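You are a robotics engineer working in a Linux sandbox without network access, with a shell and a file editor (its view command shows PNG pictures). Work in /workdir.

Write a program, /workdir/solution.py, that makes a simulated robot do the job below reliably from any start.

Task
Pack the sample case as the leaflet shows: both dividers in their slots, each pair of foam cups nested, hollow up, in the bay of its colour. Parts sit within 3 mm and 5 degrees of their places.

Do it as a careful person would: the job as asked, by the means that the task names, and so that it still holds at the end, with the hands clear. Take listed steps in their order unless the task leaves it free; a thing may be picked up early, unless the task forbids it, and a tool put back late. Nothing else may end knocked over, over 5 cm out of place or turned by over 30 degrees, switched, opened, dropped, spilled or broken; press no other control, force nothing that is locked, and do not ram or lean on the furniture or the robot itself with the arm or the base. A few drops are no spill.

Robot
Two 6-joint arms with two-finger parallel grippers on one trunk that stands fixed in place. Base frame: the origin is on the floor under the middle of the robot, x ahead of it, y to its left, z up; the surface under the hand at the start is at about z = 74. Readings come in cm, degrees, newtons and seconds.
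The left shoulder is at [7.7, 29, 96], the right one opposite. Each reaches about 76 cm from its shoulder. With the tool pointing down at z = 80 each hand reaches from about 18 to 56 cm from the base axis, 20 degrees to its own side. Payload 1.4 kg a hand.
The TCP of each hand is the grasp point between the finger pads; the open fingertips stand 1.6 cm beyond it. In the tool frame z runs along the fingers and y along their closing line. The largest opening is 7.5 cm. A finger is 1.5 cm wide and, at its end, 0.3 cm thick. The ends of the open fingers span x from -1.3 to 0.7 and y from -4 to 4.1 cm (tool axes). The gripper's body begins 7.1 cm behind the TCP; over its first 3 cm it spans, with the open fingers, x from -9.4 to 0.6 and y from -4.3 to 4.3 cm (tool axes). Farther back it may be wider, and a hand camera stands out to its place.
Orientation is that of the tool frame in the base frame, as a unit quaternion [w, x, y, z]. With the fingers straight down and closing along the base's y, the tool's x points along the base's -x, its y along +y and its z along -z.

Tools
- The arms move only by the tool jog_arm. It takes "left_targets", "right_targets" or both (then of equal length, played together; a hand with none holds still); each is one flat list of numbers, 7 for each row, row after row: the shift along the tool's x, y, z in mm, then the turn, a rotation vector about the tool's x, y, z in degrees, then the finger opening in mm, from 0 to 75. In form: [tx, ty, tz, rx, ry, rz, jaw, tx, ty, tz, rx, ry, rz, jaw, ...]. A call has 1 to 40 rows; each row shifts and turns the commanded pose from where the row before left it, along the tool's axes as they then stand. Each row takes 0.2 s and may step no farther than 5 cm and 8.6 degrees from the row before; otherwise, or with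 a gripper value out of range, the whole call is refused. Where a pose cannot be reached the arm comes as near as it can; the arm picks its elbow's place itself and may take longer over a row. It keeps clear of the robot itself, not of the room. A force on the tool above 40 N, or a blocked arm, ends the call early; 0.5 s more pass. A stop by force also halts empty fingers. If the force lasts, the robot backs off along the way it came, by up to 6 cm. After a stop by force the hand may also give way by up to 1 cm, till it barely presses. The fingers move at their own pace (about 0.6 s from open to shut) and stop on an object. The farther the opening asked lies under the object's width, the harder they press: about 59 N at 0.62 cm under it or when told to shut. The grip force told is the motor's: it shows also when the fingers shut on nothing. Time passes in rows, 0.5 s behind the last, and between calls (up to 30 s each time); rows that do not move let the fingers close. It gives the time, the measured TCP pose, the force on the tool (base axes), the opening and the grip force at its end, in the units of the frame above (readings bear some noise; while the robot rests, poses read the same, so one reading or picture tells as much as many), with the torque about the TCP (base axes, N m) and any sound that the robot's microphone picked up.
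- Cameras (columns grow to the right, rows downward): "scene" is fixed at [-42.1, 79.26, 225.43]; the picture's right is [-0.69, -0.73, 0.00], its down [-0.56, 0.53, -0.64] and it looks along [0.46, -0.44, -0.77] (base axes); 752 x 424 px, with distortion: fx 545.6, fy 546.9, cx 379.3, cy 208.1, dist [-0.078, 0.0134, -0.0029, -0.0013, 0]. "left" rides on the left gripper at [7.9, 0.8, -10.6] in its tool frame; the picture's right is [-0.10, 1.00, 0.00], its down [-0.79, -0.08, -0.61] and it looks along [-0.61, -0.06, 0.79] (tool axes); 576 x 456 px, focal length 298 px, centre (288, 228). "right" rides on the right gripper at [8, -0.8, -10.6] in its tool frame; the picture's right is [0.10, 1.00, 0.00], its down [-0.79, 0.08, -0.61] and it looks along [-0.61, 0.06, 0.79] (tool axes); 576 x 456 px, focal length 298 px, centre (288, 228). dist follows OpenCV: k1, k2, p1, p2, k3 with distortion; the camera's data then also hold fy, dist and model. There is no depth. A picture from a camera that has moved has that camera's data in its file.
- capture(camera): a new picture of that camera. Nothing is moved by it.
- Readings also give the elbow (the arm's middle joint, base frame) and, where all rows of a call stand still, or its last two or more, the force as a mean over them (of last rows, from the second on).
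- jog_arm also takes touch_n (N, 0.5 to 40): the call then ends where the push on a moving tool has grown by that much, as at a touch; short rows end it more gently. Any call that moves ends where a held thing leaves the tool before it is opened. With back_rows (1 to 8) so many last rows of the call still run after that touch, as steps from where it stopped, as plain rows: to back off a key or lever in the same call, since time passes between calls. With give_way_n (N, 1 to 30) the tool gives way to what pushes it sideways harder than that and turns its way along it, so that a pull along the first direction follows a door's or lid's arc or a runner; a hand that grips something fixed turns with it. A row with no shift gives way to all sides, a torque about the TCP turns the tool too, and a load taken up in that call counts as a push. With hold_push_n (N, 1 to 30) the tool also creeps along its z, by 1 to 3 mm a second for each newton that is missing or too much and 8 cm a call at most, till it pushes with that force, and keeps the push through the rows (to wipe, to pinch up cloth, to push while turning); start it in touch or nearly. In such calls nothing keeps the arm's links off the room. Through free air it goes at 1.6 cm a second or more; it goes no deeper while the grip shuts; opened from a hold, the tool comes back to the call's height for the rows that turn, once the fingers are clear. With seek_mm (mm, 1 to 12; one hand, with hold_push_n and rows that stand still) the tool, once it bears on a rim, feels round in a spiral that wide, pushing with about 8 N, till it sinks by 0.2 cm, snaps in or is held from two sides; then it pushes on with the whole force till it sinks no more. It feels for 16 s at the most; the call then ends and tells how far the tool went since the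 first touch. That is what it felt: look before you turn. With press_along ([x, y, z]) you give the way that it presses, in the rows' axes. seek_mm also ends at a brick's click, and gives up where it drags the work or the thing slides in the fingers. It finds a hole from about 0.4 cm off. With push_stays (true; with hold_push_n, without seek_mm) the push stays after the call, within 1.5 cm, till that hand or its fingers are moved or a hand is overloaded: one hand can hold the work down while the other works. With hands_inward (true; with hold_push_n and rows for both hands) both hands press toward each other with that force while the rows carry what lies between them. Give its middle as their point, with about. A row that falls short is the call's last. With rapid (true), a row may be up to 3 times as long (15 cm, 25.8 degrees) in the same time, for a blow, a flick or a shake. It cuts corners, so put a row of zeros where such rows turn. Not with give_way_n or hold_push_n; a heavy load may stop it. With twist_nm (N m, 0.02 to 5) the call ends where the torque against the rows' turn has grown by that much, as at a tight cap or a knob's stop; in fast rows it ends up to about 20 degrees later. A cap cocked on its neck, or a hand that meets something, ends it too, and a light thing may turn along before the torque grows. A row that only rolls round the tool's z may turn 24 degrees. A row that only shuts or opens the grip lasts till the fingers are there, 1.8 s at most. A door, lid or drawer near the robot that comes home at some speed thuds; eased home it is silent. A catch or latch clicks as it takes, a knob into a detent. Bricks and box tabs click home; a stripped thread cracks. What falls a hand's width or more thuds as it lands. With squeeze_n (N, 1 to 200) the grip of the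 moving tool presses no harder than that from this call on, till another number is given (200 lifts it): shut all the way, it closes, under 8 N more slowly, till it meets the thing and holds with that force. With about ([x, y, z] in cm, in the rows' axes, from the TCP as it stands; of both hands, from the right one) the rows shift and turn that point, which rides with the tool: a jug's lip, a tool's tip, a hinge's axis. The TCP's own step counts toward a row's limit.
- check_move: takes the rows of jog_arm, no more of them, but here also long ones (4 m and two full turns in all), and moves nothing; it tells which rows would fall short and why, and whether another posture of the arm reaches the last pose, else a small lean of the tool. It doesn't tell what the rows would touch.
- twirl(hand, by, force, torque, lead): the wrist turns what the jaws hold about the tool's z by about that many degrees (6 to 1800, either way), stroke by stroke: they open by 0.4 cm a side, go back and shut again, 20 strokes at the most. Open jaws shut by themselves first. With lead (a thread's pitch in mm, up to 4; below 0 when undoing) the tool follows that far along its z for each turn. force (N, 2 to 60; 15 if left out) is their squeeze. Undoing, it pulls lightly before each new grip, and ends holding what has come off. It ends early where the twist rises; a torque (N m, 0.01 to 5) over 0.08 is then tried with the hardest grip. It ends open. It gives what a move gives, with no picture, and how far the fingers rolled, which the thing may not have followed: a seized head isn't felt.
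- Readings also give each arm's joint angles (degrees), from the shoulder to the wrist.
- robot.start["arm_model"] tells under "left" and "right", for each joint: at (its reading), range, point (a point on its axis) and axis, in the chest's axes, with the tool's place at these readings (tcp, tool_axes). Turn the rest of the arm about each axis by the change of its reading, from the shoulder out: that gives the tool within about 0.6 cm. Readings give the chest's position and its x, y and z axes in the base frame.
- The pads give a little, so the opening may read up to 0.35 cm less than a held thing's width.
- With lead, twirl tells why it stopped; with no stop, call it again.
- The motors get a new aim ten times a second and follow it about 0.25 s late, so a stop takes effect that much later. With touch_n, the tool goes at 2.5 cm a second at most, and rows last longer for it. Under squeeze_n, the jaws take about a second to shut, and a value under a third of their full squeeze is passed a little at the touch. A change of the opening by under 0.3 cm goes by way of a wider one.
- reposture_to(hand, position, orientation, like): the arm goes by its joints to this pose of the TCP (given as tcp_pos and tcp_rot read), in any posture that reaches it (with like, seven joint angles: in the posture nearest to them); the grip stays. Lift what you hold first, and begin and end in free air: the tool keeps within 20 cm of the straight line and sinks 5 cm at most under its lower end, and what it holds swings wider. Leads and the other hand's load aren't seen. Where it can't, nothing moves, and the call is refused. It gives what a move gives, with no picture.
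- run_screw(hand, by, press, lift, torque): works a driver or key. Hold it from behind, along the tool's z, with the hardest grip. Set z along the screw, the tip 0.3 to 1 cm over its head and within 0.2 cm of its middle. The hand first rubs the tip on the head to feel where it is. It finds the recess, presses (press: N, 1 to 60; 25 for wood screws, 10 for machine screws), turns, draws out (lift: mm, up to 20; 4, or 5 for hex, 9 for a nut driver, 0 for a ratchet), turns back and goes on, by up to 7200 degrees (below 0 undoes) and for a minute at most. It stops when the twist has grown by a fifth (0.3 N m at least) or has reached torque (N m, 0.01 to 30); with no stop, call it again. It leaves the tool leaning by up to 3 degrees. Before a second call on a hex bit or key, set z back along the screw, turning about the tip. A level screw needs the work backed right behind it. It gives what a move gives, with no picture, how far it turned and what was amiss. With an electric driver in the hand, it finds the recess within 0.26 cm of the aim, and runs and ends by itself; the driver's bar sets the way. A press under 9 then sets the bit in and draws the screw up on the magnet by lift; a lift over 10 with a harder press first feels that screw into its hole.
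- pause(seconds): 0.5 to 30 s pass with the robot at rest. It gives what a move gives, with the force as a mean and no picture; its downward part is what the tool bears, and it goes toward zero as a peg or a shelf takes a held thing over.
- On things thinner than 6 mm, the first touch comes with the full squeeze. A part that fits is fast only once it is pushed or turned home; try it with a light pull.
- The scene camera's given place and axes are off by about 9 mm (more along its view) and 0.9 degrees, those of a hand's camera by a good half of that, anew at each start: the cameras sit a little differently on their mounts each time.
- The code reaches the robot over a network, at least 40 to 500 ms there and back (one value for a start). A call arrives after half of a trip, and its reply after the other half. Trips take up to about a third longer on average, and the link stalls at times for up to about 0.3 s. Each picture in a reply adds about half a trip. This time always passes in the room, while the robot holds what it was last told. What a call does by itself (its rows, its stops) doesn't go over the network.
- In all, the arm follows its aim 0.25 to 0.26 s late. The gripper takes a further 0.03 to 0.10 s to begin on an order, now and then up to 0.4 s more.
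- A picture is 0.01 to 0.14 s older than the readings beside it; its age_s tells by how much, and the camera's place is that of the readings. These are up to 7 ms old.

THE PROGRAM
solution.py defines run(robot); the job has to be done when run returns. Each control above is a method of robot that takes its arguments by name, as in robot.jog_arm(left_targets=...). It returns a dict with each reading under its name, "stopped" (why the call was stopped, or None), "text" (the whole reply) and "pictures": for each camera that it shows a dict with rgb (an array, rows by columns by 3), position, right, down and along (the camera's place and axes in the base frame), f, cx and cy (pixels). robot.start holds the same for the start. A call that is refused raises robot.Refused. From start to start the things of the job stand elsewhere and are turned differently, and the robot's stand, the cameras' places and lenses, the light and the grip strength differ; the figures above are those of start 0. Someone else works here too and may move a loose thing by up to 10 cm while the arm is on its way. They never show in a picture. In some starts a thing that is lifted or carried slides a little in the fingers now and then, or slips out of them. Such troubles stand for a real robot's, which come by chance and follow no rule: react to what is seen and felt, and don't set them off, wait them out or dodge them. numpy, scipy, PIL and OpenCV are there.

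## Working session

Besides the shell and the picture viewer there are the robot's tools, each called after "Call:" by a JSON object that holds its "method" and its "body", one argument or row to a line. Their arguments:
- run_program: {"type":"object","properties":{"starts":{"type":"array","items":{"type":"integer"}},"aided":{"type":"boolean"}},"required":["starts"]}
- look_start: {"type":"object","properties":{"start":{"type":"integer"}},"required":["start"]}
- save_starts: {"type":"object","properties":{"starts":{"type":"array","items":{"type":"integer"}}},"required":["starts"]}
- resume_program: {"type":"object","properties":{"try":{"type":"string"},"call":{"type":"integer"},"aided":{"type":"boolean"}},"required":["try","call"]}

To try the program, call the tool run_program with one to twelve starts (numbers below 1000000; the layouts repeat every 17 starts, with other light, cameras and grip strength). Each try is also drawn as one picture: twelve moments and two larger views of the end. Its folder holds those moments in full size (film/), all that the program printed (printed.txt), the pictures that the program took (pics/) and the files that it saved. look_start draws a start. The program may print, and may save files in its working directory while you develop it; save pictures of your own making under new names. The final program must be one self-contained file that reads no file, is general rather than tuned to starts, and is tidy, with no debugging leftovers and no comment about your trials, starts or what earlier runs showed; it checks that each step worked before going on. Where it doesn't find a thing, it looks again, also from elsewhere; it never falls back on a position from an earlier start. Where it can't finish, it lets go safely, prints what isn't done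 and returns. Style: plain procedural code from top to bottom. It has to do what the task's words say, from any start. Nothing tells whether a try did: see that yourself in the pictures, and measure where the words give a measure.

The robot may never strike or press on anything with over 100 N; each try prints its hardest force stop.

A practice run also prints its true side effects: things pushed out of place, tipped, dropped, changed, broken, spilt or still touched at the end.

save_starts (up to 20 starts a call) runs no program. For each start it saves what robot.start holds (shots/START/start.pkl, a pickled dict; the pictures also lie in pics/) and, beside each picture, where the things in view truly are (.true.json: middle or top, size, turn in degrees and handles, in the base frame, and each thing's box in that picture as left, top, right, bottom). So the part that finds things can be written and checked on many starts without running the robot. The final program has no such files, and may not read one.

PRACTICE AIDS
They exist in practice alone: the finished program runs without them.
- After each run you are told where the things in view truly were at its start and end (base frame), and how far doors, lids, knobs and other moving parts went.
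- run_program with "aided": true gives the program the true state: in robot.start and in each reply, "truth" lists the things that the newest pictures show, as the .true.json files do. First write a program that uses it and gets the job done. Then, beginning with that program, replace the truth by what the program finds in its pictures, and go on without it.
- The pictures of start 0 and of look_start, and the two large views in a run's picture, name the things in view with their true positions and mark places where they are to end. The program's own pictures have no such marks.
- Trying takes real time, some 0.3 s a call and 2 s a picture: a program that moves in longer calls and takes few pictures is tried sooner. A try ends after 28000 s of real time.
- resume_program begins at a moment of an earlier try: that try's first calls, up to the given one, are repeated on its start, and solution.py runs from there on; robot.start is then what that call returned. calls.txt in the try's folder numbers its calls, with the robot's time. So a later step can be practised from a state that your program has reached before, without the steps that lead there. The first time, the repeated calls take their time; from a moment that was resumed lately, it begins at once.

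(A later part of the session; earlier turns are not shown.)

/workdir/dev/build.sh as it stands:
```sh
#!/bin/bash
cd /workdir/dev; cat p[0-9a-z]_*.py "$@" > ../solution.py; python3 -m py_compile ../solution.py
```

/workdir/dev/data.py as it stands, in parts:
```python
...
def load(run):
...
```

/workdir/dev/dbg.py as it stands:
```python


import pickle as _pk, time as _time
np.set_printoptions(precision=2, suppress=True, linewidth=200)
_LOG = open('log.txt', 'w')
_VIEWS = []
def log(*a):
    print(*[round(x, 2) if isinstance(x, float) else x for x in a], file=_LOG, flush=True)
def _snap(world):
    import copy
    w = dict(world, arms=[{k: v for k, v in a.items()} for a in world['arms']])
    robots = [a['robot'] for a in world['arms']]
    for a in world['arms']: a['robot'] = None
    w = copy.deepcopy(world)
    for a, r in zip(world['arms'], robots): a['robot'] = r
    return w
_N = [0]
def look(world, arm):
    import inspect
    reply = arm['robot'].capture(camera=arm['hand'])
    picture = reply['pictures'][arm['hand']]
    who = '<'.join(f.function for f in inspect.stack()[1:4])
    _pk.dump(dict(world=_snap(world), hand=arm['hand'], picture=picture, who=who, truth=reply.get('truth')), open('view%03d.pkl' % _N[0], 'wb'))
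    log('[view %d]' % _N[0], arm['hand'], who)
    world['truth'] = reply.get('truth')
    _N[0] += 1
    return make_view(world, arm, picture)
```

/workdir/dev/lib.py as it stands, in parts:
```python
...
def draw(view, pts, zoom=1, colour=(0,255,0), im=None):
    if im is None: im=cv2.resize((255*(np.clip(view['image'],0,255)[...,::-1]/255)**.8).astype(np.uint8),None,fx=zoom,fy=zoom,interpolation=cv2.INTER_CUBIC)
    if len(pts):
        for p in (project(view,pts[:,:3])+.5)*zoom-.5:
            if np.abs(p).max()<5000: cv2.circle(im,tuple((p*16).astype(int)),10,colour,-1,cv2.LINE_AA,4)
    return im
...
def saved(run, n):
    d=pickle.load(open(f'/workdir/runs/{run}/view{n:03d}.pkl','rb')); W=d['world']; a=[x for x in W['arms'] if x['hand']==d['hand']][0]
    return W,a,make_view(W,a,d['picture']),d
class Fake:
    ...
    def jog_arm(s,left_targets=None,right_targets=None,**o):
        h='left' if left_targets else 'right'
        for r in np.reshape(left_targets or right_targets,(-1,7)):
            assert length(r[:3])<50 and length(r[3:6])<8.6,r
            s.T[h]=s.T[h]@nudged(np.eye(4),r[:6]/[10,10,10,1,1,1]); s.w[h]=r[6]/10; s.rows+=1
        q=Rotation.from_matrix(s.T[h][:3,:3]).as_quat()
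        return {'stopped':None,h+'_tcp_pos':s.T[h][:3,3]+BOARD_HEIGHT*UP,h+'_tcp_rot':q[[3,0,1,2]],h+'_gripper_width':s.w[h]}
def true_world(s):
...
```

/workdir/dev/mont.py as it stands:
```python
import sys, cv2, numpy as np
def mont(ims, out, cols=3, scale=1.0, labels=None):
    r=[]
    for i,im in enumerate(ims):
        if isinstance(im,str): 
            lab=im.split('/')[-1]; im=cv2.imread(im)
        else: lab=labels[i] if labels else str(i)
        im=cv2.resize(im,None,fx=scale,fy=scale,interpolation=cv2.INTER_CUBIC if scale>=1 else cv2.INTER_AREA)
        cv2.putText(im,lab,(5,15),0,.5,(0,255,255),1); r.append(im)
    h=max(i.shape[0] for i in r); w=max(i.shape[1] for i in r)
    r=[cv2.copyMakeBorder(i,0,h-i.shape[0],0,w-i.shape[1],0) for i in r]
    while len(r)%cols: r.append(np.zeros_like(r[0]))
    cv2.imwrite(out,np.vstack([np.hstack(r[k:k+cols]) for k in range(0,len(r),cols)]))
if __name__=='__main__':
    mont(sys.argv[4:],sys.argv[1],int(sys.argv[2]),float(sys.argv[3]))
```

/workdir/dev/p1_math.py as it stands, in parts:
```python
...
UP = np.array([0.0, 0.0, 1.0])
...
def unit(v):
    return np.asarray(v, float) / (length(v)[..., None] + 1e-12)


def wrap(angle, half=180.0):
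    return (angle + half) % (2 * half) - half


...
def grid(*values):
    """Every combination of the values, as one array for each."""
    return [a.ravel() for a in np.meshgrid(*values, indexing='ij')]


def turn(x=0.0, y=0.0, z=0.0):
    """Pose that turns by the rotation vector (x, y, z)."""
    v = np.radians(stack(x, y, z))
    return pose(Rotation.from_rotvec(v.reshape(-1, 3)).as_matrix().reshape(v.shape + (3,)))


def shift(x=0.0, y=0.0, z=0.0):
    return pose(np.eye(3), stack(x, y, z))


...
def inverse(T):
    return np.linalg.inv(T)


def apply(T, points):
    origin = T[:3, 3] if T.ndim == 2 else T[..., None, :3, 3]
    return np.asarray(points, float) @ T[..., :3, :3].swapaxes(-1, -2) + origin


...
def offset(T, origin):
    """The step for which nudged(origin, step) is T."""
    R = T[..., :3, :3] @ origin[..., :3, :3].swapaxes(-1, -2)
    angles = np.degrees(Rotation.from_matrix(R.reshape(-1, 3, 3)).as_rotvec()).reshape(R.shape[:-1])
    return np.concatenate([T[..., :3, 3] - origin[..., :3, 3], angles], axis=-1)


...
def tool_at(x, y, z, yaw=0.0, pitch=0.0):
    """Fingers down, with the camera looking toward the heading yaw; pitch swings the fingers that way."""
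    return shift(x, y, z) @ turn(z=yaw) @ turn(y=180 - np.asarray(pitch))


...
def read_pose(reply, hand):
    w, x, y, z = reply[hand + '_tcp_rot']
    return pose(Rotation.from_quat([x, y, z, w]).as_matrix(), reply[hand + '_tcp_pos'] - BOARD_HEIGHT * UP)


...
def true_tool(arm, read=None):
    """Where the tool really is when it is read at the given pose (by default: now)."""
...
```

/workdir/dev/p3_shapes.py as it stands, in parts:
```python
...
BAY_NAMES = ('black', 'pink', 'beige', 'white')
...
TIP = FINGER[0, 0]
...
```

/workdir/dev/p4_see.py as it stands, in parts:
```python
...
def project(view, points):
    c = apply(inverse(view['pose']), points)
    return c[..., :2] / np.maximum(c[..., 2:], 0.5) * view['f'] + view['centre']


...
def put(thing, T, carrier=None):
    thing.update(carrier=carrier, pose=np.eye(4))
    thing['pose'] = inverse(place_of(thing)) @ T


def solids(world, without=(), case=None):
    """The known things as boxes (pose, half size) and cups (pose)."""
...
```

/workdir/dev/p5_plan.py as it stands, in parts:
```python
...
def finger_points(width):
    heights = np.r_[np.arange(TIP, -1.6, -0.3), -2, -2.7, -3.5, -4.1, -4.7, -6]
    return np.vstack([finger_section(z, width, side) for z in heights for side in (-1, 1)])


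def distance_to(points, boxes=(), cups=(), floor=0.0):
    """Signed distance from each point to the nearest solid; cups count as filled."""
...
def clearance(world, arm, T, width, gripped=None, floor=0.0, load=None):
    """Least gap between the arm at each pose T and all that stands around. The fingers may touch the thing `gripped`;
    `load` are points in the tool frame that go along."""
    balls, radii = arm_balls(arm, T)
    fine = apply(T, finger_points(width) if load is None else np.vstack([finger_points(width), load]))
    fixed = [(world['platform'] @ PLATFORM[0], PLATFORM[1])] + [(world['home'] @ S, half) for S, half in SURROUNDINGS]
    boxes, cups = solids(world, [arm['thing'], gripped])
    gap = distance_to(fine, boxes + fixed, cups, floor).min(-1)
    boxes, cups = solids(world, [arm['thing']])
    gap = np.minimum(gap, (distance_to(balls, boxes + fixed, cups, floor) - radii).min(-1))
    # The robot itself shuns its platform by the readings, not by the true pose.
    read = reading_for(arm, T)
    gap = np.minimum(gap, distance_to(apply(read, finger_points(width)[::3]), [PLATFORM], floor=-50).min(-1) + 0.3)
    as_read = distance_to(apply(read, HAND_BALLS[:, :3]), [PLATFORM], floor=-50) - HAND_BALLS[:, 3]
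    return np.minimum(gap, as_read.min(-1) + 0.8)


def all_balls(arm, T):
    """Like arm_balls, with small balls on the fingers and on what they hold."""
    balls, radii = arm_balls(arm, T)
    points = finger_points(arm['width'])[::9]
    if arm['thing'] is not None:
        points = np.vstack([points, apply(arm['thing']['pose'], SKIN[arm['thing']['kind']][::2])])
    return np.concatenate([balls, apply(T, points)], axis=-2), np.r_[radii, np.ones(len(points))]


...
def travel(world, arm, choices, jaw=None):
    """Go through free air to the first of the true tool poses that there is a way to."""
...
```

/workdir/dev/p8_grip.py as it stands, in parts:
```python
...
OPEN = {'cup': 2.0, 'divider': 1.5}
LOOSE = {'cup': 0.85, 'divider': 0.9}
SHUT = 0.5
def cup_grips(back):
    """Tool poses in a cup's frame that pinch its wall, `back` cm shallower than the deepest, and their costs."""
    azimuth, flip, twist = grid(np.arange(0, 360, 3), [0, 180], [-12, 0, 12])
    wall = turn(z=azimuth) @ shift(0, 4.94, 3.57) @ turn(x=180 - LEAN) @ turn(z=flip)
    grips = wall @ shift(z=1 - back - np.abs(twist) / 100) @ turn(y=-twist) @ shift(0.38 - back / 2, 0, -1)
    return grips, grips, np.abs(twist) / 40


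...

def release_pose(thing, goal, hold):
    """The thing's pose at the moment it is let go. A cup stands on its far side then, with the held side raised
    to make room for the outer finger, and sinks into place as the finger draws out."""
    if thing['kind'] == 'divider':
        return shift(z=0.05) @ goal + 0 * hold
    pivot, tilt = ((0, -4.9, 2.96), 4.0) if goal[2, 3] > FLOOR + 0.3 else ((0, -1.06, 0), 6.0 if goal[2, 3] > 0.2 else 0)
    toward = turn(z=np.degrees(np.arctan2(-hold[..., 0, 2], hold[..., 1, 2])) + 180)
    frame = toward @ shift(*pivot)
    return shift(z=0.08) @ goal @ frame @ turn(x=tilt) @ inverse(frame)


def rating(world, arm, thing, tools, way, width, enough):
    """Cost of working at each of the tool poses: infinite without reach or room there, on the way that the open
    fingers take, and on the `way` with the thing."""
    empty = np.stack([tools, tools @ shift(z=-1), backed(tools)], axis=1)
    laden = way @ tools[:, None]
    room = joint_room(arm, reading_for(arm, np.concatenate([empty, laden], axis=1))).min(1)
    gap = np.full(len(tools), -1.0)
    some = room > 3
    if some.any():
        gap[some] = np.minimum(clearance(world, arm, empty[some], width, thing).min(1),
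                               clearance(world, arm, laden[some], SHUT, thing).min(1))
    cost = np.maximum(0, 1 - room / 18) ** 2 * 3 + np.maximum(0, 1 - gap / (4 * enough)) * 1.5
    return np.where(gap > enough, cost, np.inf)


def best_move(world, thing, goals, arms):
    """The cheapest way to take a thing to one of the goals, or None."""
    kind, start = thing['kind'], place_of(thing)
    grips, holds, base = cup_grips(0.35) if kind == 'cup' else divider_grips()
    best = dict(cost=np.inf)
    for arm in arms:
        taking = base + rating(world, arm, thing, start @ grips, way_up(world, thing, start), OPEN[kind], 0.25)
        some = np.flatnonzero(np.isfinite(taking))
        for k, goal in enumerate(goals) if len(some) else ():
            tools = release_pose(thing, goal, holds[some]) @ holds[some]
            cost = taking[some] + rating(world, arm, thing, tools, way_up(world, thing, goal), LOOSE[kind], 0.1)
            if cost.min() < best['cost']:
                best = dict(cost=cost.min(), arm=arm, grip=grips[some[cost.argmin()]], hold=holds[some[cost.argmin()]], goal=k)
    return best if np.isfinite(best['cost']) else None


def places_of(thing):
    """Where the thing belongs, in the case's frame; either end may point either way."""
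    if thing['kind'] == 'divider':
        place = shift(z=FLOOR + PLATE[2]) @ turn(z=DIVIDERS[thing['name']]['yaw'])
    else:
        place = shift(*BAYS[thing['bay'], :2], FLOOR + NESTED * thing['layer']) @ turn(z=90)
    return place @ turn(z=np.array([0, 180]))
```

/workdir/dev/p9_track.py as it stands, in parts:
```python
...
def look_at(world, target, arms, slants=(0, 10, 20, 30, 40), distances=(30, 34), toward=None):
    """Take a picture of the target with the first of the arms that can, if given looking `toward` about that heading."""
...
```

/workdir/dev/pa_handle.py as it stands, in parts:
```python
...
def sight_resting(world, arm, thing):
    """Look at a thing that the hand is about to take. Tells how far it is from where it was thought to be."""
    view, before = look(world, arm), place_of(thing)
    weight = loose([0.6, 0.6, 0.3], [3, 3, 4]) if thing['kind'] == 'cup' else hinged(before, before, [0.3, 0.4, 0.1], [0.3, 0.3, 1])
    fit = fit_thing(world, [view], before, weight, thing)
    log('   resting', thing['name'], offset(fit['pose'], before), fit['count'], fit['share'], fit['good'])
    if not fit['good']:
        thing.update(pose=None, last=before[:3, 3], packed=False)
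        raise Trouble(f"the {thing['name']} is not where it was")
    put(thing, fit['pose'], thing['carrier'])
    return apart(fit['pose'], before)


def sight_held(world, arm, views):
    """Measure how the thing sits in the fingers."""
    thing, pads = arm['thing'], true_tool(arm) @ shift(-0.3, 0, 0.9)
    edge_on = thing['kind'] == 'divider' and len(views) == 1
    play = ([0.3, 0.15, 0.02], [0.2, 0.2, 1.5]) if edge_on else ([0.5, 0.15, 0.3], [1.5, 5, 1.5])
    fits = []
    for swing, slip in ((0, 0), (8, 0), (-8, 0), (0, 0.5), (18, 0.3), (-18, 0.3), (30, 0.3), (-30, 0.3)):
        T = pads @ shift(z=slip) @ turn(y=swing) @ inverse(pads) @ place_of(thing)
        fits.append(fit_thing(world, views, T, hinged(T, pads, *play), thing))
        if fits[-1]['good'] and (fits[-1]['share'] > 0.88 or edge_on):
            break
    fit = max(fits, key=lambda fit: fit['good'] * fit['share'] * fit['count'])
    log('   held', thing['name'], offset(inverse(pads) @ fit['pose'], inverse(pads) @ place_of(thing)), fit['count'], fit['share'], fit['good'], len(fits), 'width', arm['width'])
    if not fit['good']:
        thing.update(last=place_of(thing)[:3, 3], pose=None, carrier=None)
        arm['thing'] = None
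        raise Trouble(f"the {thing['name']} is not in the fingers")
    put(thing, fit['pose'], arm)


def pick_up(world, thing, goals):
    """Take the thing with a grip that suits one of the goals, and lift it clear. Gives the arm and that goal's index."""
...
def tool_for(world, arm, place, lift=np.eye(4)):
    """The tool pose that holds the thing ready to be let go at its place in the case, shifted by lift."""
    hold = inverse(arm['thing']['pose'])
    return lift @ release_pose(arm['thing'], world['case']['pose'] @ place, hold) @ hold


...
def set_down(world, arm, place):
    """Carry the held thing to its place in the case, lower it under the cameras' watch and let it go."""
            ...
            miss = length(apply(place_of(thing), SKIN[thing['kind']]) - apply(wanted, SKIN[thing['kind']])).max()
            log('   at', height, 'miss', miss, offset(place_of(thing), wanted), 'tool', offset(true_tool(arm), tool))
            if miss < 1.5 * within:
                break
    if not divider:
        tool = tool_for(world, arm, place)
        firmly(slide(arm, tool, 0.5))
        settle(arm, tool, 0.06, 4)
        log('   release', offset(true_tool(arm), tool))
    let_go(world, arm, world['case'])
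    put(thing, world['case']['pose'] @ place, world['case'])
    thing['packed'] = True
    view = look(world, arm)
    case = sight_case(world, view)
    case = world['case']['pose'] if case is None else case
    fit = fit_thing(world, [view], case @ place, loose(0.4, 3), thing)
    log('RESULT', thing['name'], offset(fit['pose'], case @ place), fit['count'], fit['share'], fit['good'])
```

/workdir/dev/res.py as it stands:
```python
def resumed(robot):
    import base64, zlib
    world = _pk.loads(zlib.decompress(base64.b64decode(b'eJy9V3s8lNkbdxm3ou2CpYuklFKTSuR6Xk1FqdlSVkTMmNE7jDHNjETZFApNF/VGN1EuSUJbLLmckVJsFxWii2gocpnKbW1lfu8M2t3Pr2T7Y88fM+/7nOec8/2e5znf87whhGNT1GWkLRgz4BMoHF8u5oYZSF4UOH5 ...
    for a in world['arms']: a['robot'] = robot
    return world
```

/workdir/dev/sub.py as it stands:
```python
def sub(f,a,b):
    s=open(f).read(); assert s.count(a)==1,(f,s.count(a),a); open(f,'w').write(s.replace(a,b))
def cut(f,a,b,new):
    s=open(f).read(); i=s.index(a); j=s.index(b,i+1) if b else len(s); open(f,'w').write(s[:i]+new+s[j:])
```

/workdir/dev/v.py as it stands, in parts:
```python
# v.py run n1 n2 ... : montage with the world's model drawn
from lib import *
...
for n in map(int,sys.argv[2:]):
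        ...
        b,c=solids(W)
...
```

```bash
cd /workdir/runs/012_start4; cat log.txt | sed 's/^\[\s*\([-0-9.]*\)[^]]*\]/\1/'
```

```text
0.12 [-0.   -0.05 -0.53  0.35 -0.15 -0.07] [2.1, -1.0, 0.9]
0.24 [-0.04 -0.12 -0.39  0.21 -0.31 -0.21] [-0.1, -0.7, 1.3]
0.36 [-0.06 -0.18 -0.19  0.1  -0.12  0.24] [-4.5, 2.9, -0.5]
0.48 [-0.04 -0.2  -0.17  0.01 -0.28  0.04] [0.5, 0.1, 1.2]
0.6 [-0.03 -0.12 -0.48  0.24 -0.19 -0.11] [-1.3, -0.3, 0.9]
0.72 [-0.07 -0.29  0.32 -0.09 -0.01 -0.05] [4.2, -3.0, 0.8]
0.84 [-0.08 -0.16 -0.33  0.38 -0.16 -0.08] [-1.5, 1.0, 0.0]
0.96 [-0.01 -0.24 -0.03  0.12 -0.    0.04] [-5.6, 3.0, -0.9]
1.08 [-0.05 -0.44  0.13 -0.08 -0.15 -0.09] [-0.3, -0.3, 1.2]
1.2 [-0.05 -0.43  0.17 -0.23 -0.23 -0.02] [-3.3, 2.4, 1.2]
1.32 [ 0.05 -0.39  0.27 -0.25 -0.23  0.11] [-6.2, 3.1, 0.3]
1.44 [-0.   -0.1  -0.41  0.32 -0.13 -0.04] [-4.0, 2.5, -1.0]
1.32 [ 0.02  0.   -0.4   0.28  0.19  0.1 ] [-6.3, 3.3, -1.6]
1.2 [ 0.12 -0.07  0.07 -0.1   0.19  0.03] [3.0, -1.2, -0.1]
1.08 [ 0.06  0.17 -0.3   0.38  0.41  0.28] [-0.9, 1.1, -2.5]
0.96 [ 0.17 -0.06  0.02  0.03  0.16  0.14] [3.5, -3.2, 0.7]
0.84 [ 0.06  0.15 -0.14  0.37  0.41  0.48] [-2.7, 1.8, -1.4]
0.72 [ 0.01 -0.07  0.01  0.12  0.41  0.27] [5.6, -3.9, -0.7]
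0.6 [ 0.04  0.13 -0.3   0.46  0.56  0.42] [-1.0, 1.0, -0.9]
0.48 [ 0.05 -0.14  0.25  0.01  0.49  0.55] [2.1, -1.6, -0.2]
0.36 [-0.06  0.03 -0.07  0.23  0.64  0.58] [1.8, -1.3, -0.6]
0.24 [-0.02 -0.36  0.64 -0.35  0.47  0.65] [5.0, -2.8, 1.3]
0.12 [-0.03 -0.09  0.07  0.16  0.62  0.72] [1.5, -0.2, -0.6]
0. [-0.07  0.03 -0.13  0.19  0.71  0.59] [-2.6, 1.4, -2.0]
-0.12 [ 0.02  0.16 -0.07  0.35  0.51  0.46] [0.8, 0.2, -1.4]
-0.24 [ 0.11  0.07 -0.08  0.24  0.24  0.4 ] [3.6, -2.5, 0.8]
-0.36 [ 0.03 -0.01  0.05  0.12  0.41  0.52] [5.1, -3.0, 0.2]
-0.48 [ 0.16  0.24 -0.55  0.49  0.38  0.44] [4.9, -2.8, 0.9]
-0.6 [ 0.07  0.16 -0.3   0.29  0.44  0.34] [6.8, -2.3, -0.2]
-0.72 [ 0.05  0.25 -0.25  0.39  0.62  0.58] [-3.5, 3.1, -2.5]
-0.84 [ 0.09 -0.08  0.14 -0.03  0.34  0.45] [5.4, -4.0, 0.5]
-0.96 [ 0.09  0.11 -0.19  0.24  0.4   0.4 ] [-1.2, 1.9, -0.1]
-0.84 [-0.   -0.09 -0.05  0.06  0.24  0.16] [-4.8, 4.2, -1.6]
-0.72 [ 0.01 -0.37  0.28 -0.24  0.09  0.07] [3.7, -1.6, 1.3]
-0.6 [-0.09 -0.27 -0.05  0.03  0.02 -0.01] [2.9, -1.6, 0.5]
-0.48 [ 0.05 -0.33  0.14 -0.1  -0.23 -0.1 ] [1.7, -1.3, 1.1]
-0.36 [ 0.03 -0.38  0.3  -0.35  0.03 -0.05] [-5.9, 3.0, -0.6]
-0.24 [-0.03 -0.34  0.21 -0.28 -0.02 -0.14] [2.2, -1.6, 0.6]
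-0.12 [-0.   -0.21  0.07 -0.16 -0.18 -0.11] [-3.7, 3.1, -1.4]
0. [-0.01 -0.48  0.39 -0.52 -0.25 -0.19] [2.9, -1.6, 0.4]
0.12 [-0.1  -0.12 -0.09 -0.03 -0.16 -0.23] [-3.7, 2.6, -1.1]
0.24 [-0.1  -0.43  0.21 -0.22 -0.13 -0.15] [2.3, -1.5, 1.4]
0.36 [-0.01 -0.3   0.19 -0.16 -0.22 -0.17] [1.5, -1.4, 0.6]
0.48 [-0.09 -0.41  0.31 -0.37 -0.04 -0.16] [1.7, -2.0, 1.9]
0.6 [ 0.03 -0.34  0.01 -0.21 -0.19 -0.2 ] [-1.0, 0.5, -0.1]
0.72 [ 0.03 -0.22 -0.06 -0.09 -0.1  -0.32] [-4.7, 2.4, -0.7]
0.84 [ 0.01 -0.39  0.13 -0.25 -0.26  0.1 ] [-1.4, 0.4, 0.7]
0.96 [-0.03  0.04 -0.58  0.29 -0.08 -0.07] [-2.7, 2.7, -1.8]
0.46 [0.07 0.1  0.01 0.15 0.43 0.46] [-0.5, 0.2, -1.9]
-0.04 [ 0.04 -0.1   0.32 -0.03  0.6   0.34] [-0.7, 0.5, -1.8]
-0.54 [ 0.01  0.14 -0.04  0.19  0.68  0.63] [-2.9, 2.8, -1.6]
-1.04 [0.26 0.07 0.09 0.03 0.13 0.35] [1.5, 0.2, -2.3]
-0.54 [ 0.03 -0.38  0.56 -0.5  -0.03 -0.17] [3.9, -4.0, 0.7]
-0.04 [ 0.01 -0.62  0.37 -0.59  0.09 -0.03] [0.4, 0.0, 0.5]
0.46 [-0.02  0.05 -0.5   0.23 -0.16 -0.03] [-5.2, 3.9, -1.0]
0.96 [-0.02 -0.4   0.05 -0.43 -0.08 -0.29] [-0.3, 0.0, 1.6]
```

```bash
cd /workdir/dev; cat > x7.py <<'E'

def run(robot):
    world = resumed(robot); arm = world['arms'][0]
    travel(world, arm, tool_at(45, 8, 16, 30, 20))
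    T0 = arm['read']; cmd = T0.copy()
    out = unit(np.r_[(T0[:3, 3] - arm['base'])[:2], 0]); axes = np.array([out, np.cross(UP, out), UP])
    for step, rest in [((0, 0, 0), 0)] * 3 + [((0, 0, -.1), 0)] * 10 + [((0, 0, 0), 0)] * 3 + [((0, 0, .1), 3)] * 10 + [((.05, 0, 0), 0)] * 8 + [((-.05, 0, 0), 2)] * 8 + [((0, .1, 0), 0)] * 5 + [((0, -.1, 0), 0)] * 5:
        new = shift(*(np.array(step) @ axes)) @ cmd
        row = offset(inverse(cmd) @ new, np.eye(4)) * [10, 10, 10, 1, 1, 1]
        r = robot.jog_arm(left_targets=[*row, 9] + [0, 0, 0, 0, 0, 0, 9] * rest); cmd = new
        e = offset(read_pose(r, 'left'), cmd)
        log(step, rest, axes @ e[:3], axes @ e[3:], r['left_joint angles'], r['left_contact_force'])
E
./build.sh dbg.py res.py x7.py
```

```text
(no output)
```

Call:
{"method": "resume_program", "body": {
  "try": "011_start4",
  "call": 171,
  "aided": true
}}

```text
start 4: the program ran to its end; ended at 299 s after 53 calls; force stops 0; side effects: none; picture: runs/013_start4/film.png
truly, at the start (base frame, cm): slotted divider middle [31.2, 5.5, 77.0], turned -90.0 degrees; slotted divider middle [27.7, 5.5, 77.0], turned -90.0 degrees; foam cup middle [49.0, 25.5, 76.6], turned -90.0 degrees; foam cup middle [35.0, -14.5, 76.6], turned -10.0 degrees; foam cup middle [52.7, -29.7, 76.6], turned -120.0 degrees; foam cup middle [28.1, 41.4, 76.6], turned -78.0 degrees; foam cup middle [49.0, -14.5, 76.6], turned 4.0 degrees; foam cup middle [31.8, 28.8, 76.6], turned -2.0 degrees; foam cup middle [51.6, 38.3, 76.6], turned -160.0 degrees; foam cup middle [35.0, -28.0, 76.6], turned 131.0 degrees; sample case board middle [42.0, 5.5, 75.1], turned -90.0 degrees; sample case middle [46.0, 5.5, 77.3], turned -90.0 degrees; sample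 case leaflet middle [70.4, 11.5, 87.3], turned -88.0 degrees
truly, at the end (base frame, cm): slotted divider middle [46.0, 5.5, 77.4], turned -90.0 degrees; slotted divider middle [46.0, 5.5, 77.4], turned 0.0 degrees; foam cup middle [49.0, 25.5, 76.6], turned -90.0 degrees; foam cup middle [35.0, -14.5, 76.6], turned -10.0 degrees; foam cup middle [52.7, -29.7, 76.6], turned -120.0 degrees; foam cup middle [28.1, 41.4, 76.6], turned -78.0 degrees; foam cup middle [49.0, -14.5, 76.6], turned 4.0 degrees; foam cup middle [31.8, 28.8, 76.6], turned -3.0 degrees; foam cup middle [51.6, 38.3, 76.6], turned -160.0 degrees; foam cup middle [35.0, -28.0, 76.6], turned 131.0 degrees; sample case middle [46.0, 5.5, 77.3], turned -90.0 degrees; sample case board middle [42.0, 5.5, 75.1], turned -90.0 degrees; sample case leaflet middle [70.4, 11.5, 87.3], turned -88.0 degrees
```

```bash
cd /workdir/runs/013_start4; cat log.txt
```

```text
(0, 0, 0) 0 [0.   0.   0.01] [0. 0. 0.] [30.6, 39.0, 0.0, 68.3, 67.0, 108.3, 58.6] [3.1, -2.2, 0.0]
(0, 0, 0) 0 [0.   0.   0.01] [0. 0. 0.] [30.6, 39.0, 0.0, 68.3, 67.0, 108.3, 58.6] [2.8, -1.6, -0.1]
(0, 0, 0) 0 [0.   0.   0.01] [0. 0. 0.] [30.6, 39.0, 0.0, 68.3, 67.0, 108.3, 58.6] [2.6, -1.5, 0.3]
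(0, 0, -0.1) 0 [-0.01  0.03  0.1 ] [0. 0. 0.] [30.5, 39.0, 0.0, 68.4, 67.0, 108.3, 58.6] [2.9, -2.1, 0.0]
(0, 0, -0.1) 0 [-0.06  0.08  0.15] [0.01 0.16 0.03] [30.5, 39.0, 0.0, 68.6, 67.0, 108.3, 58.6] [3.3, -2.6, 0.3]
(0, 0, -0.1) 0 [-0.07  0.04  0.16] [0.01 0.32 0.05] [30.5, 39.0, 0.0, 68.7, 66.9, 108.3, 58.6] [3.2, -1.2, 0.5]
(0, 0, -0.1) 0 [-0.19  0.07  0.02] [0.01 0.32 0.05] [30.5, 38.9, 0.0, 69.5, 66.3, 108.3, 58.6] [3.6, -3.2, 0.3]
(0, 0, -0.1) 0 [-0.15  0.04  0.08] [0.01 0.16 0.03] [30.5, 38.9, 0.0, 69.6, 66.1, 108.3, 58.7] [5.0, -4.0, 0.9]
(0, 0, -0.1) 0 [-0.11  0.1   0.12] [0.01 0.16 0.03] [30.5, 38.9, 0.0, 69.6, 66.0, 108.3, 58.6] [2.6, -2.6, 0.8]
(0, 0, -0.1) 0 [-0.15  0.08  0.18] [0.01 0.16 0.03] [30.5, 38.9, 0.0, 69.8, 65.9, 108.3, 58.6] [1.7, -2.2, 1.1]
(0, 0, -0.1) 0 [-0.11  0.1   0.19] [-0.    0.14  0.14] [30.5, 38.9, 0.0, 69.9, 65.7, 108.3, 58.6] [1.3, -1.5, 1.3]
(0, 0, -0.1) 0 [-0.11  0.08  0.23] [-0.07  0.24  0.03] [30.5, 38.9, 0.0, 70.1, 65.5, 108.3, 58.6] [1.8, -0.6, 0.8]
(0, 0, -0.1) 0 [-0.09  0.06  0.25] [-0.07  0.24  0.03] [30.5, 39.1, 0.0, 70.0, 65.5, 108.3, 58.6] [-3.9, 3.5, -0.4]
(0, 0, 0) 0 [-0.09  0.06  0.25] [-0.07  0.24  0.03] [30.5, 39.1, 0.0, 70.0, 65.5, 108.3, 58.7] [-3.5, 2.1, 0.1]
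(0, 0, 0) 0 [-0.08  0.07  0.25] [-0.07  0.24  0.03] [30.5, 39.1, 0.0, 70.0, 65.5, 108.3, 58.7] [-3.3, 1.6, -1.0]
(0, 0, 0) 0 [-0.08  0.07  0.25] [-0.07  0.24  0.03] [30.5, 39.1, 0.0, 70.0, 65.5, 108.3, 58.7] [-3.3, 1.6, -0.7]
(0, 0, 0.1) 3 [-0.12  0.06  0.13] [0.01 0.32 0.05] [30.5, 39.0, 0.0, 70.1, 65.5, 108.3, 58.7] [1.9, -0.7, 0.7]
(0, 0, 0.1) 3 [-0.11  0.1   0.05] [-0.    0.14  0.14] [30.5, 39.0, 0.0, 70.1, 65.5, 108.3, 58.6] [-1.0, 0.1, -1.1]
(0, 0, 0.1) 3 [-0.02  0.02  0.09] [-0.08 -0.08 -0.02] [30.5, 39.0, 0.0, 69.7, 65.6, 108.3, 58.7] [-2.1, 1.7, -1.5]
(0, 0, 0.1) 3 [-0.02  0.07  0.01] [ 0.09 -0.09  0.02] [30.5, 39.0, 0.0, 69.7, 65.6, 108.3, 58.7] [-0.4, -1.2, -0.2]
(0, 0, 0.1) 3 [-0.02  0.09 -0.04] [-0.01 -0.02  0.11] [30.5, 39.0, 0.0, 69.6, 65.8, 108.3, 58.7] [-1.3, -0.4, -0.9]
(0, 0, 0.1) 3 [0.09 0.08 0.09] [-0.   -0.19  0.11] [30.5, 39.0, 0.0, 69.0, 66.2, 108.3, 58.7] [-2.4, 1.9, -0.6]
(0, 0, 0.1) 3 [0.09 0.06 0.01] [-0.01 -0.16 -0.03] [30.5, 39.0, 0.0, 69.0, 66.1, 108.3, 58.7] [-1.0, -0.1, -2.0]
(0, 0, 0.1) 3 [ 0.06  0.03 -0.02] [ 0.09 -0.09  0.02] [30.5, 39.0, 0.0, 68.9, 66.4, 108.3, 58.7] [-1.2, 0.9, -1.0]
(0, 0, 0.1) 3 [0.08 0.06 0.  ] [-0.01 -0.16 -0.03] [30.5, 39.0, 0.0, 68.6, 66.6, 108.3, 58.7] [1.6, -1.6, -0.8]
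(0, 0, 0.1) 3 [ 0.05  0.1  -0.03] [-0.   -0.19  0.11] [30.5, 38.9, 0.0, 68.7, 66.6, 108.3, 58.7] [4.2, -2.7, -0.1]
(0.05, 0, 0) 0 [-0.03  0.08  0.01] [ 0.08 -0.11  0.13] [30.5, 38.9, 0.0, 68.5, 66.9, 108.3, 58.7] [-0.6, 0.2, -1.2]
(0.05, 0, 0) 0 [0.02 0.05 0.1 ] [-0.   -0.19  0.11] [30.5, 39.0, 0.0, 68.2, 67.0, 108.3, 58.7] [-2.4, 2.7, -0.6]
(0.05, 0, 0) 0 [0.   0.09 0.12] [-0.01 -0.35  0.09] [30.4, 39.0, 0.0, 68.1, 67.0, 108.3, 58.7] [-3.3, 2.2, -0.9]
(0.05, 0, 0) 0 [-0.05  0.09  0.13] [-0.01 -0.35  0.09] [30.4, 39.0, 0.0, 68.1, 67.0, 108.3, 58.7] [-3.2, 3.6, -0.1]
(0.05, 0, 0) 0 [0.01 0.08 0.16] [-0.01 -0.35  0.09] [30.5, 39.3, 0.0, 67.5, 67.2, 108.3, 58.7] [-4.2, 2.8, -0.3]
(0.05, 0, 0) 0 [-0.04  0.08  0.16] [-0.01 -0.35  0.09] [30.5, 39.3, 0.0, 67.5, 67.2, 108.3, 58.7] [-4.1, 2.1, -1.4]
(0.05, 0, 0) 0 [0.03 0.09 0.19] [-0.01 -0.35  0.09] [30.4, 39.6, 0.0, 67.0, 67.5, 108.3, 58.7] [-4.4, 3.2, -0.7]
(0.05, 0, 0) 0 [-0.01  0.1   0.19] [-0.01 -0.35  0.09] [30.4, 39.6, 0.0, 67.0, 67.5, 108.3, 58.7] [-3.4, 2.0, -0.5]
(-0.05, 0, 0) 2 [0.04 0.1  0.19] [-0.02 -0.36  0.2 ] [30.4, 39.6, 0.0, 67.0, 67.5, 108.3, 58.7] [-3.1, 2.0, -1.2]
(-0.05, 0, 0) 2 [0.1  0.1  0.19] [-0.02 -0.36  0.2 ] [30.4, 39.6, 0.0, 67.0, 67.5, 108.3, 58.7] [-3.6, 2.2, 0.0]
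(-0.05, 0, 0) 2 [0.   0.15 0.08] [ 0.08 -0.11  0.13] [30.4, 39.5, 0.0, 67.3, 67.4, 108.3, 58.7] [1.7, -1.0, 1.4]
(-0.05, 0, 0) 2 [-0.05  0.12  0.01] [0.01 0.13 0.16] [30.4, 39.5, 0.0, 67.6, 67.4, 108.3, 58.7] [2.9, -2.0, 0.2]
(-0.05, 0, 0) 2 [-0.01  0.11  0.01] [0.01 0.13 0.16] [30.4, 39.5, 0.0, 67.6, 67.4, 108.3, 58.7] [2.6, -1.9, 0.1]
(-0.05, 0, 0) 2 [-0.12  0.12 -0.06] [0.09 0.24 0.04] [30.5, 39.2, 0.0, 68.1, 67.3, 108.3, 58.7] [3.5, -2.8, 0.8]
(-0.05, 0, 0) 2 [-0.07  0.12 -0.02] [0.   0.3  0.16] [30.5, 39.2, 0.0, 68.1, 67.3, 108.3, 58.7] [4.0, -1.4, 0.1]
(-0.05, 0, 0) 2 [-0.02  0.12 -0.02] [0.   0.3  0.16] [30.5, 39.2, 0.0, 68.1, 67.3, 108.3, 58.7] [4.4, -2.9, -0.2]
(0, 0.1, 0) 0 [-0.11  0.04 -0.04] [0.   0.3  0.16] [30.4, 39.0, 0.0, 68.6, 67.1, 108.3, 58.7] [3.4, -2.3, 0.1]
(0, 0.1, 0) 0 [-0.1   0.12  0.04] [0.   0.12 0.27] [30.2, 38.9, 0.0, 68.5, 67.1, 108.3, 58.6] [5.6, -3.8, 1.8]
(0, 0.1, 0) 0 [-0.1   0.08 -0.02] [0.08 0.19 0.29] [30.1, 38.9, 0.0, 68.7, 67.0, 108.3, 58.6] [3.9, -2.7, 0.6]
(0, 0.1, 0) 0 [-0.05  0.01  0.03] [0.07 0.18 0.4 ] [30.1, 38.9, 0.0, 68.5, 67.0, 108.3, 58.5] [-0.6, -0.3, -1.2]
(0, 0.1, 0) 0 [-0.07  0.02  0.02] [0.07 0.18 0.4 ] [29.9, 38.9, 0.0, 68.5, 67.0, 108.3, 58.4] [2.7, -1.8, -0.6]
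(0, -0.1, 0) 0 [-0.06  0.11  0.02] [0.07 0.18 0.4 ] [29.9, 38.9, 0.0, 68.5, 67.0, 108.3, 58.4] [1.7, -1.3, -0.3]
(0, -0.1, 0) 0 [-0.05  0.11  0.01] [0.01 0.13 0.16] [30.1, 38.9, 0.0, 68.5, 67.0, 108.3, 58.4] [0.2, 1.1, -1.1]
(0, -0.1, 0) 0 [-0.08  0.16  0.  ] [0.01 0.13 0.16] [30.2, 38.8, 0.0, 68.6, 67.0, 108.3, 58.4] [4.0, -3.1, 0.6]
(0, -0.1, 0) 0 [-0.06  0.14  0.02] [0.01 0.16 0.03] [30.3, 38.9, 0.0, 68.6, 67.0, 108.3, 58.5] [-1.0, 1.6, -1.3]
(0, -0.1, 0) 0 [-0.03  0.14  0.03] [-0.09  0.07  0.12] [30.4, 38.9, 0.0, 68.5, 67.0, 108.3, 58.6] [-1.7, 1.7, -1.2]
```

```bash
cd /workdir/dev; cat > t28.py <<'E'
from lib import *
W=true_world(4); C=W['case']['pose']
for th in W['things'][:2]: put(th,C@places_of(th)[0])
th=W['things'][2]; th['layer']=0; goal=C@places_of(th)[0]; boxes,_=solids(W,[th])
for back in (0.35,0.6,0.85,1.0):
  grips=cup_grips(back)[0]; az,fl,tw=grid(np.arange(0, 360, 3), [0, 180], [-12, 0, 12])
  tip=apply(grips[1],[[-.35,0,1.5],[.62,0,1.5]]); print('back',back,'tip',tip.ravel())
  for lift in (0.1,0.3):
    for w in (0.5,0.8,1.1):
      g=distance_to(apply(shift(z=lift)@goal@grips,finger_points(w)),boxes).min(1)
      k=np.argsort(-g)[0]; 
      print('  lift',lift,'w',w,' '.join('tw%d:%.2f'%(t,g[tw==t].max()) for t in (-12,0,12)),az[k],fl[k], 'n>0:',(g>0).sum())
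E
python3 t28.py; RAW=1 Z=1 python3 v.py 011_start4 30 > /dev/null; python3 - <<'E'
import sys; sys.path.insert(0,'/workdir/dev')
from lib import *
import re
ims=[]
for n in (24,30,48,54):
    W,a,v,d=saved('011_start4',n)
    if a['hand']!='right': 
        W,a,v,d=saved('011_start4',n+1)
    o=W['arms'][0]; T=true_tool(o); c=project(v,apply(T,[[-2,0,-2]]))[0].astype(int)
    im=cv2.resize((255*(d['picture']['rgb'][...,::-1]/255)**.5).astype(np.uint8),None,fx=5,fy=5,interpolation=cv2.INTER_CUBIC)
    draw(v,apply(T,finger_points(o['width'])),5,im=im)
    ims.append(im[max(0,c[1]*5-350):c[1]*5+350,max(0,c[0]*5-400):c[0]*5+400])
mont(ims,'/workdir/tmp/m.png',2)
E
```

```text
back 0.35 tip [-0.14  4.31  2.61  0.82  4.31  2.61]
  lift 0.1 w 0.5 tw-12:-0.01 tw0:0.02 tw12:0.09 45 180 n>0: 14
  lift 0.1 w 0.8 tw-12:-0.02 tw0:-0.02 tw12:-0.00 45 180 n>0: 0
  lift 0.1 w 1.1 tw-12:-0.02 tw0:-0.03 tw12:-0.03 48 0 n>0: 0
  lift 0.3 w 0.5 tw-12:0.03 tw0:0.06 tw12:0.18 42 0 n>0: 40
  lift 0.3 w 0.8 tw-12:-0.02 tw0:-0.02 tw12:0.08 42 0 n>0: 8
  lift 0.3 w 1.1 tw-12:-0.02 tw0:-0.03 tw12:-0.01 42 0 n>0: 0
back 0.6 tip [-0.27  4.45  2.82  0.7   4.45  2.82]
  lift 0.1 w 0.5 tw-12:-0.02 tw0:0.03 tw12:0.10 48 180 n>0: 36
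  lift 0.1 w 0.8 tw-12:-0.04 tw0:-0.05 tw12:-0.01 48 180 n>0: 0
  lift 0.1 w 1.1 tw-12:-0.06 tw0:-0.03 tw12:-0.02 45 180 n>0: 0
  lift 0.3 w 0.5 tw-12:0.02 tw0:0.05 tw12:0.26 42 0 n>0: 62
  lift 0.3 w 0.8 tw-12:0.03 tw0:-0.03 tw12:0.14 42 0 n>0: 26
  lift 0.3 w 1.1 tw-12:-0.03 tw0:0.03 tw12:0.05 42 0 n>0: 8
back 0.85 tip [-0.39  4.59  3.02  0.57  4.59  3.02]
  lift 0.1 w 0.5 tw-12:-0.03 tw0:0.06 tw12:0.21 48 180 n>0: 56
  lift 0.1 w 0.8 tw-12:-0.03 tw0:-0.02 tw12:0.13 48 180 n>0: 8
  lift 0.1 w 1.1 tw-12:-0.03 tw0:-0.04 tw12:0.04 48 180 n>0: 6
  lift 0.3 w 0.5 tw-12:0.05 tw0:0.20 tw12:0.31 48 180 n>0: 104
  lift 0.3 w 0.8 tw-12:0.03 tw0:0.13 tw12:0.19 48 180 n>0: 36
  lift 0.3 w 1.1 tw-12:-0.02 tw0:0.05 tw12:0.08 312 0 n>0: 26
back 1.0 tip [-0.47  4.67  3.15  0.5   4.67  3.15]
  lift 0.1 w 0.5 tw-12:0.04 tw0:0.11 tw12:0.20 51 180 n>0: 54
  lift 0.1 w 0.8 tw-12:-0.03 tw0:0.02 tw12:0.09 39 0 n>0: 24
  lift 0.1 w 1.1 tw-12:-0.05 tw0:-0.05 tw12:0.00 129 0 n>0: 4
  lift 0.3 w 0.5 tw-12:0.10 tw0:0.19 tw12:0.38 48 180 n>0: 110
  lift 0.3 w 0.8 tw-12:0.02 tw0:0.08 tw12:0.28 48 180 n>0: 66
  lift 0.3 w 1.1 tw-12:0.00 tw0:-0.01 tw12:0.20 42 0 n>0: 26
```

View /workdir/tmp/m.png

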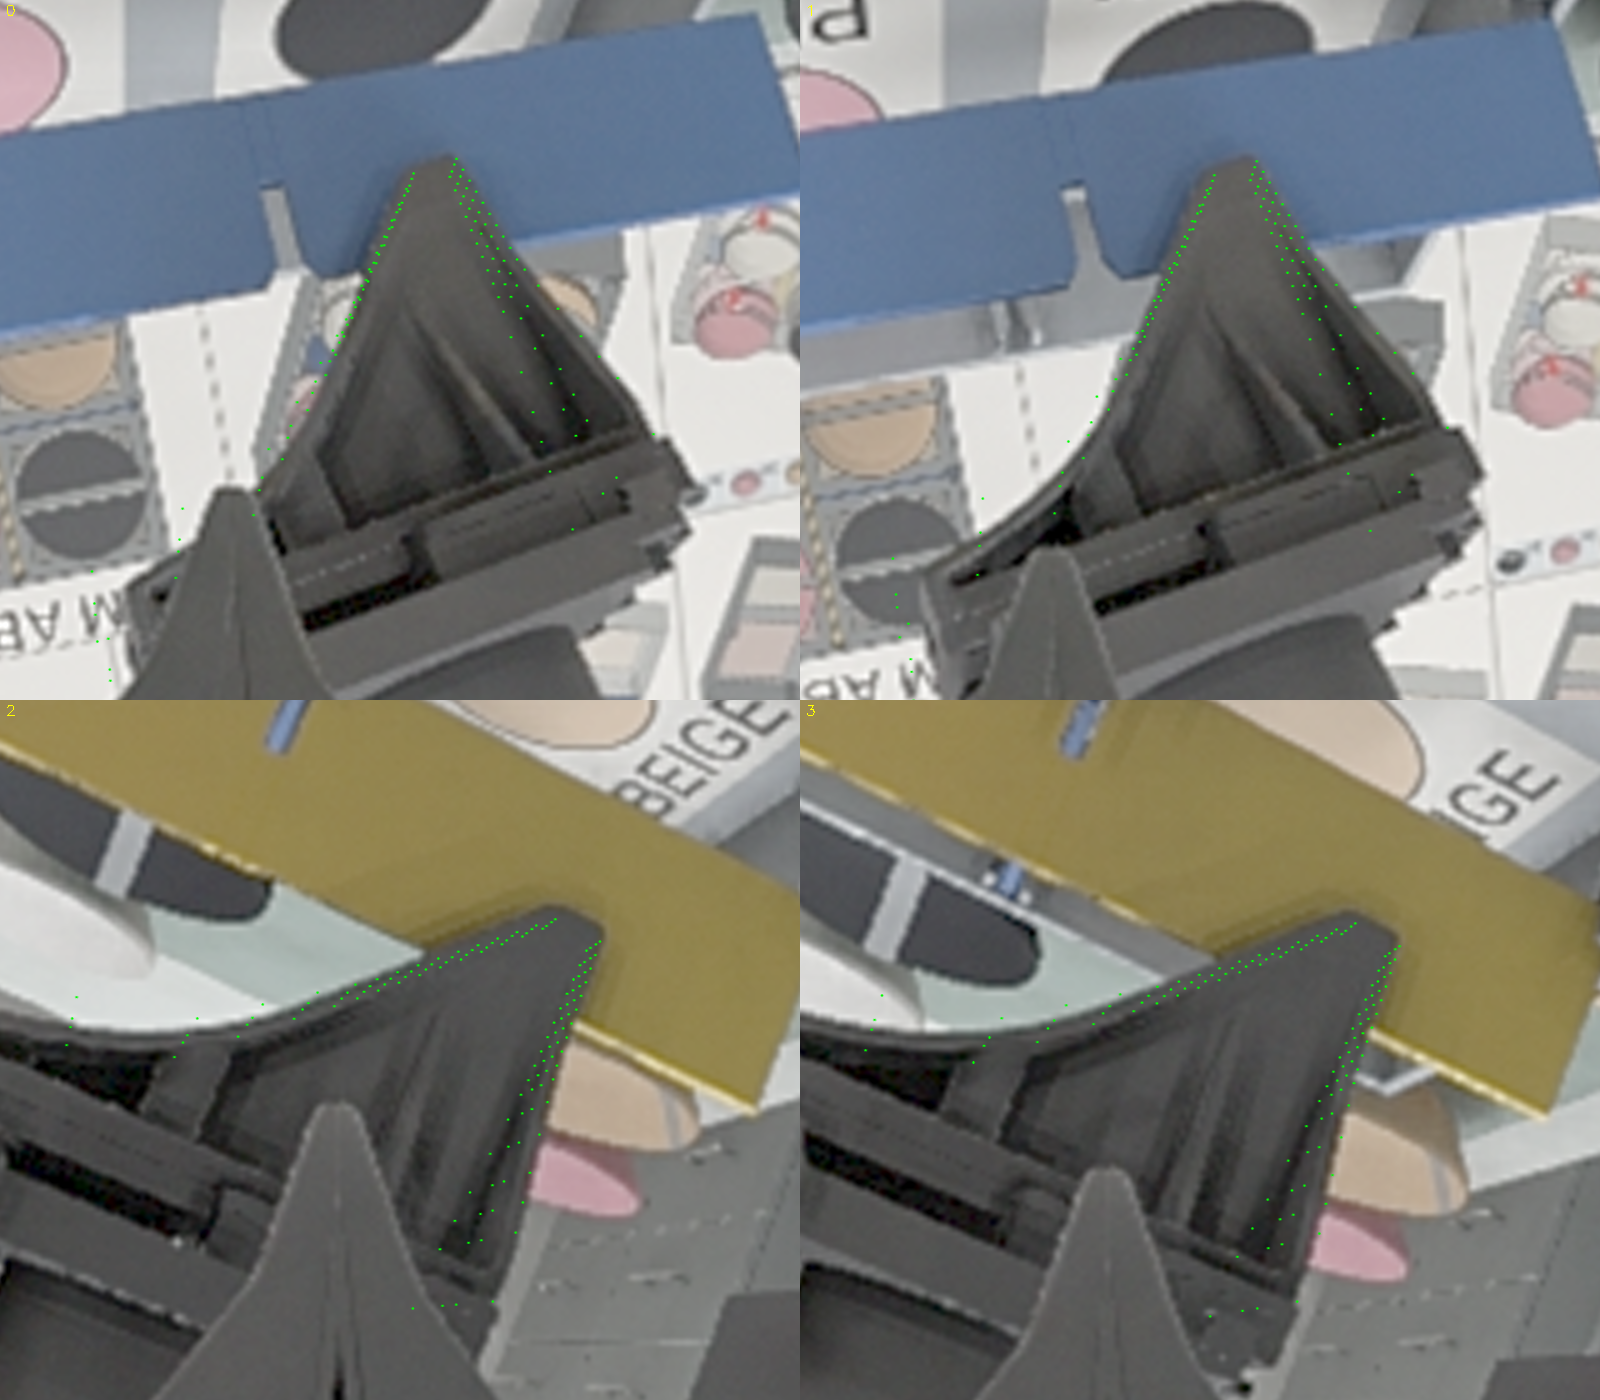

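```bash
cd /workdir/dev; python3 - <<'E'
from sub import *
cut('p8_grip.py',"def release_pose","def rating",'''def release_pose(thing, goal):
    """The thing's pose at the moment it is let go."""
    return shift(z=0.05 if thing['kind'] == 'divider' else 0.2) @ goal


''')
sub('p8_grip.py',"release_pose(thing, goal, holds[some]) @ holds[some]","release_pose(thing, goal) @ holds[some]")
sub('p8_grip.py',"LOOSE[kind], 0.1)","LOOSE[kind], 0.02)")
sub('p8_grip.py',"cup_grips(0.35) if","cup_grips(0.9 + 0.1 * thing['layer']) if")
sub('p8_grip.py',"[0, 180], [-12, 0, 12])","[0, 180], [0, 10, 20])")
sub('p8_grip.py',"""    grips = wall @ shift(z=1 - back - np.abs(twist) / 100) @ turn(y=-twist) @ shift(0.38 - back / 2, 0, -1)
    return grips, grips, np.abs(twist) / 40""","""    grips = wall @ shift(z=TIP - back) @ turn(y=-twist) @ shift(-0.13, 0, -TIP)
    return grips, grips, twist / 60""")
sub('p8_grip.py',"LOOSE = {'cup': 0.85,","LOOSE = {'cup': 0.95,")
sub('p8_grip.py',"np.maximum(0, 1 - gap / (4 * enough)) * 1.5","np.maximum(0, 1 - gap / (0.3 + 3 * enough)) * 2")
sub('p5_plan.py',"np.arange(TIP, -1.6, -0.3)","np.arange(TIP, -1.6, -0.15)")
sub('p5_plan.py',"finger_points(width)[::3]","finger_points(width)[::5]")
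sub('p5_plan.py',"finger_points(arm['width'])[::9]","finger_points(arm['width'])[::13]")
sub('pa_handle.py',"release_pose(arm['thing'], world['case']['pose'] @ place, hold) @ hold","release_pose(arm['thing'], world['case']['pose'] @ place) @ hold")
sub('pa_handle.py',"""        arm['thing'] = None
    tool = true_tool(arm)
""","""        look(world, arm)
        arm['thing'] = None
    tool = true_tool(arm)
""")
sub('pa_handle.py',"""        log('   release', offset(true_tool(arm), tool))
""","""        log('   release', offset(true_tool(arm), tool), 'gap', clearance(world, arm, true_tool(arm), LOOSE['cup'], thing), 'az', unit(-true_tool(arm)[:2, 2]))
        look(world, arm)
""")
E
cat > x7.py <<'E'

def run(robot):
    world = resumed(robot)
    for bay in range(4):
        for layer in (0, 1):
            thing = [t for t in world['things'] if t.get('bay') == bay and not t['packed']][0]
            thing['layer'] = layer
            arm, k = pick_up(world, thing, world['case']['pose'] @ places_of(thing))
            set_down(world, arm, places_of(thing)[k])
    look_at(world, world['case']['pose'][:3, 3], world['arms'])
E
./build.sh dbg.py res.py x7.py
cat > tr.py <<'E'
# true poses of cups in the case whenever they change
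from lib import *
run=sys.argv[1]; last={}
for f in sorted(glob.glob(f'/workdir/runs/{run}/view*.pkl')):
    d=pickle.load(open(f,'rb')); tr=d['truth']
    if not tr: continue
    if isinstance(tr,dict): tr=tr.get('things',tr)
    c=[t for t in tr if t['name']=='sample case']
    if c: C=c[0]
    out={}
    for t in tr:
        if t['name'] in('foam cup',) and max(abs(t['centre'][0]-C['centre'][0]),abs(t['centre'][1]-C['centre'][1]))<11 and t['centre'][2]<78.6:
            e=(np.array(t['centre'])-C['centre'])@turn(z=C['yaw']+90)[:3,:3]; k=(e[0]<0)*2+(e[1]<0); 
            out.setdefault(k,[]).append('%s(%.1f %.1f %.1f y%d t%d)'%(BAY_NAMES[k][:2],t['centre'][2],*(e[:2]-5.8*np.sign(e[:2])),wrap(t['yaw']-C['yaw'],90),t['tilt']))
    s=' '.join(' '.join(sorted(v)) for k,v in out.items() if sorted(v)!=last.get(k))
    if s: print(f[-7:-4],d['who'][:16].ljust(16),C['centre'][:2],C['yaw'],s)
    last.update({k:sorted(v) for k,v in out.items()})
E
```

```text
(no output)
```

Call:
{"method": "resume_program", "body": {
  "try": "011_start4",
  "call": 171,
  "aided": true
}}

```text
start 4: the program ran to its end; ended at 595 s after 295 calls; force stops 0; side effects: none; picture: runs/014_start4/film.png
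truly, at the start (base frame, cm): slotted divider middle [31.2, 5.5, 77.0], turned -90.0 degrees; slotted divider middle [27.7, 5.5, 77.0], turned -90.0 degrees; foam cup middle [49.0, 25.5, 76.6], turned -90.0 degrees; foam cup middle [35.0, -14.5, 76.6], turned -10.0 degrees; foam cup middle [52.7, -29.7, 76.6], turned -120.0 degrees; foam cup middle [28.1, 41.4, 76.6], turned -78.0 degrees; foam cup middle [49.0, -14.5, 76.6], turned 4.0 degrees; foam cup middle [31.8, 28.8, 76.6], turned -2.0 degrees; foam cup middle [51.6, 38.3, 76.6], turned -160.0 degrees; foam cup middle [35.0, -28.0, 76.6], turned 131.0 degrees; sample case board middle [42.0, 5.5, 75.1], turned -90.0 degrees; sample case middle [46.0, 5.5, 77.3], turned -90.0 degrees; sample case leaflet middle [70.4, 11.5, 87.3], turned -88.0 degrees
truly, at the end (base frame, cm): slotted divider middle [46.0, 5.5, 77.4], turned -90.0 degrees; slotted divider middle [45.9, 5.5, 77.4], turned 0.0 degrees; foam cup middle [52.0, 11.2, 77.7], turned -90.0 degrees; foam cup middle [52.1, 11.3, 77.0], turned 90.0 degrees; foam cup middle [52.0, -0.2, 77.6], turned -90.0 degrees; foam cup middle [52.0, -0.2, 77.0], turned 91.0 degrees; foam cup middle [40.3, 11.3, 77.7], turned 90.0 degrees; foam cup middle [40.4, 11.5, 77.0], turned -90.0 degrees; foam cup middle [39.9, -0.7, 77.0], turned 94.0 degrees; foam cup middle [39.9, -0.8, 77.6], turned -85.0 degrees; sample case middle [46.0, 5.5, 77.3], turned -90.0 degrees; sample case board middle [42.0, 5.5, 75.1], turned -90.0 degrees; sample case leaflet middle [70.4, 11.5, 87.3], turned -88.0 degrees
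```

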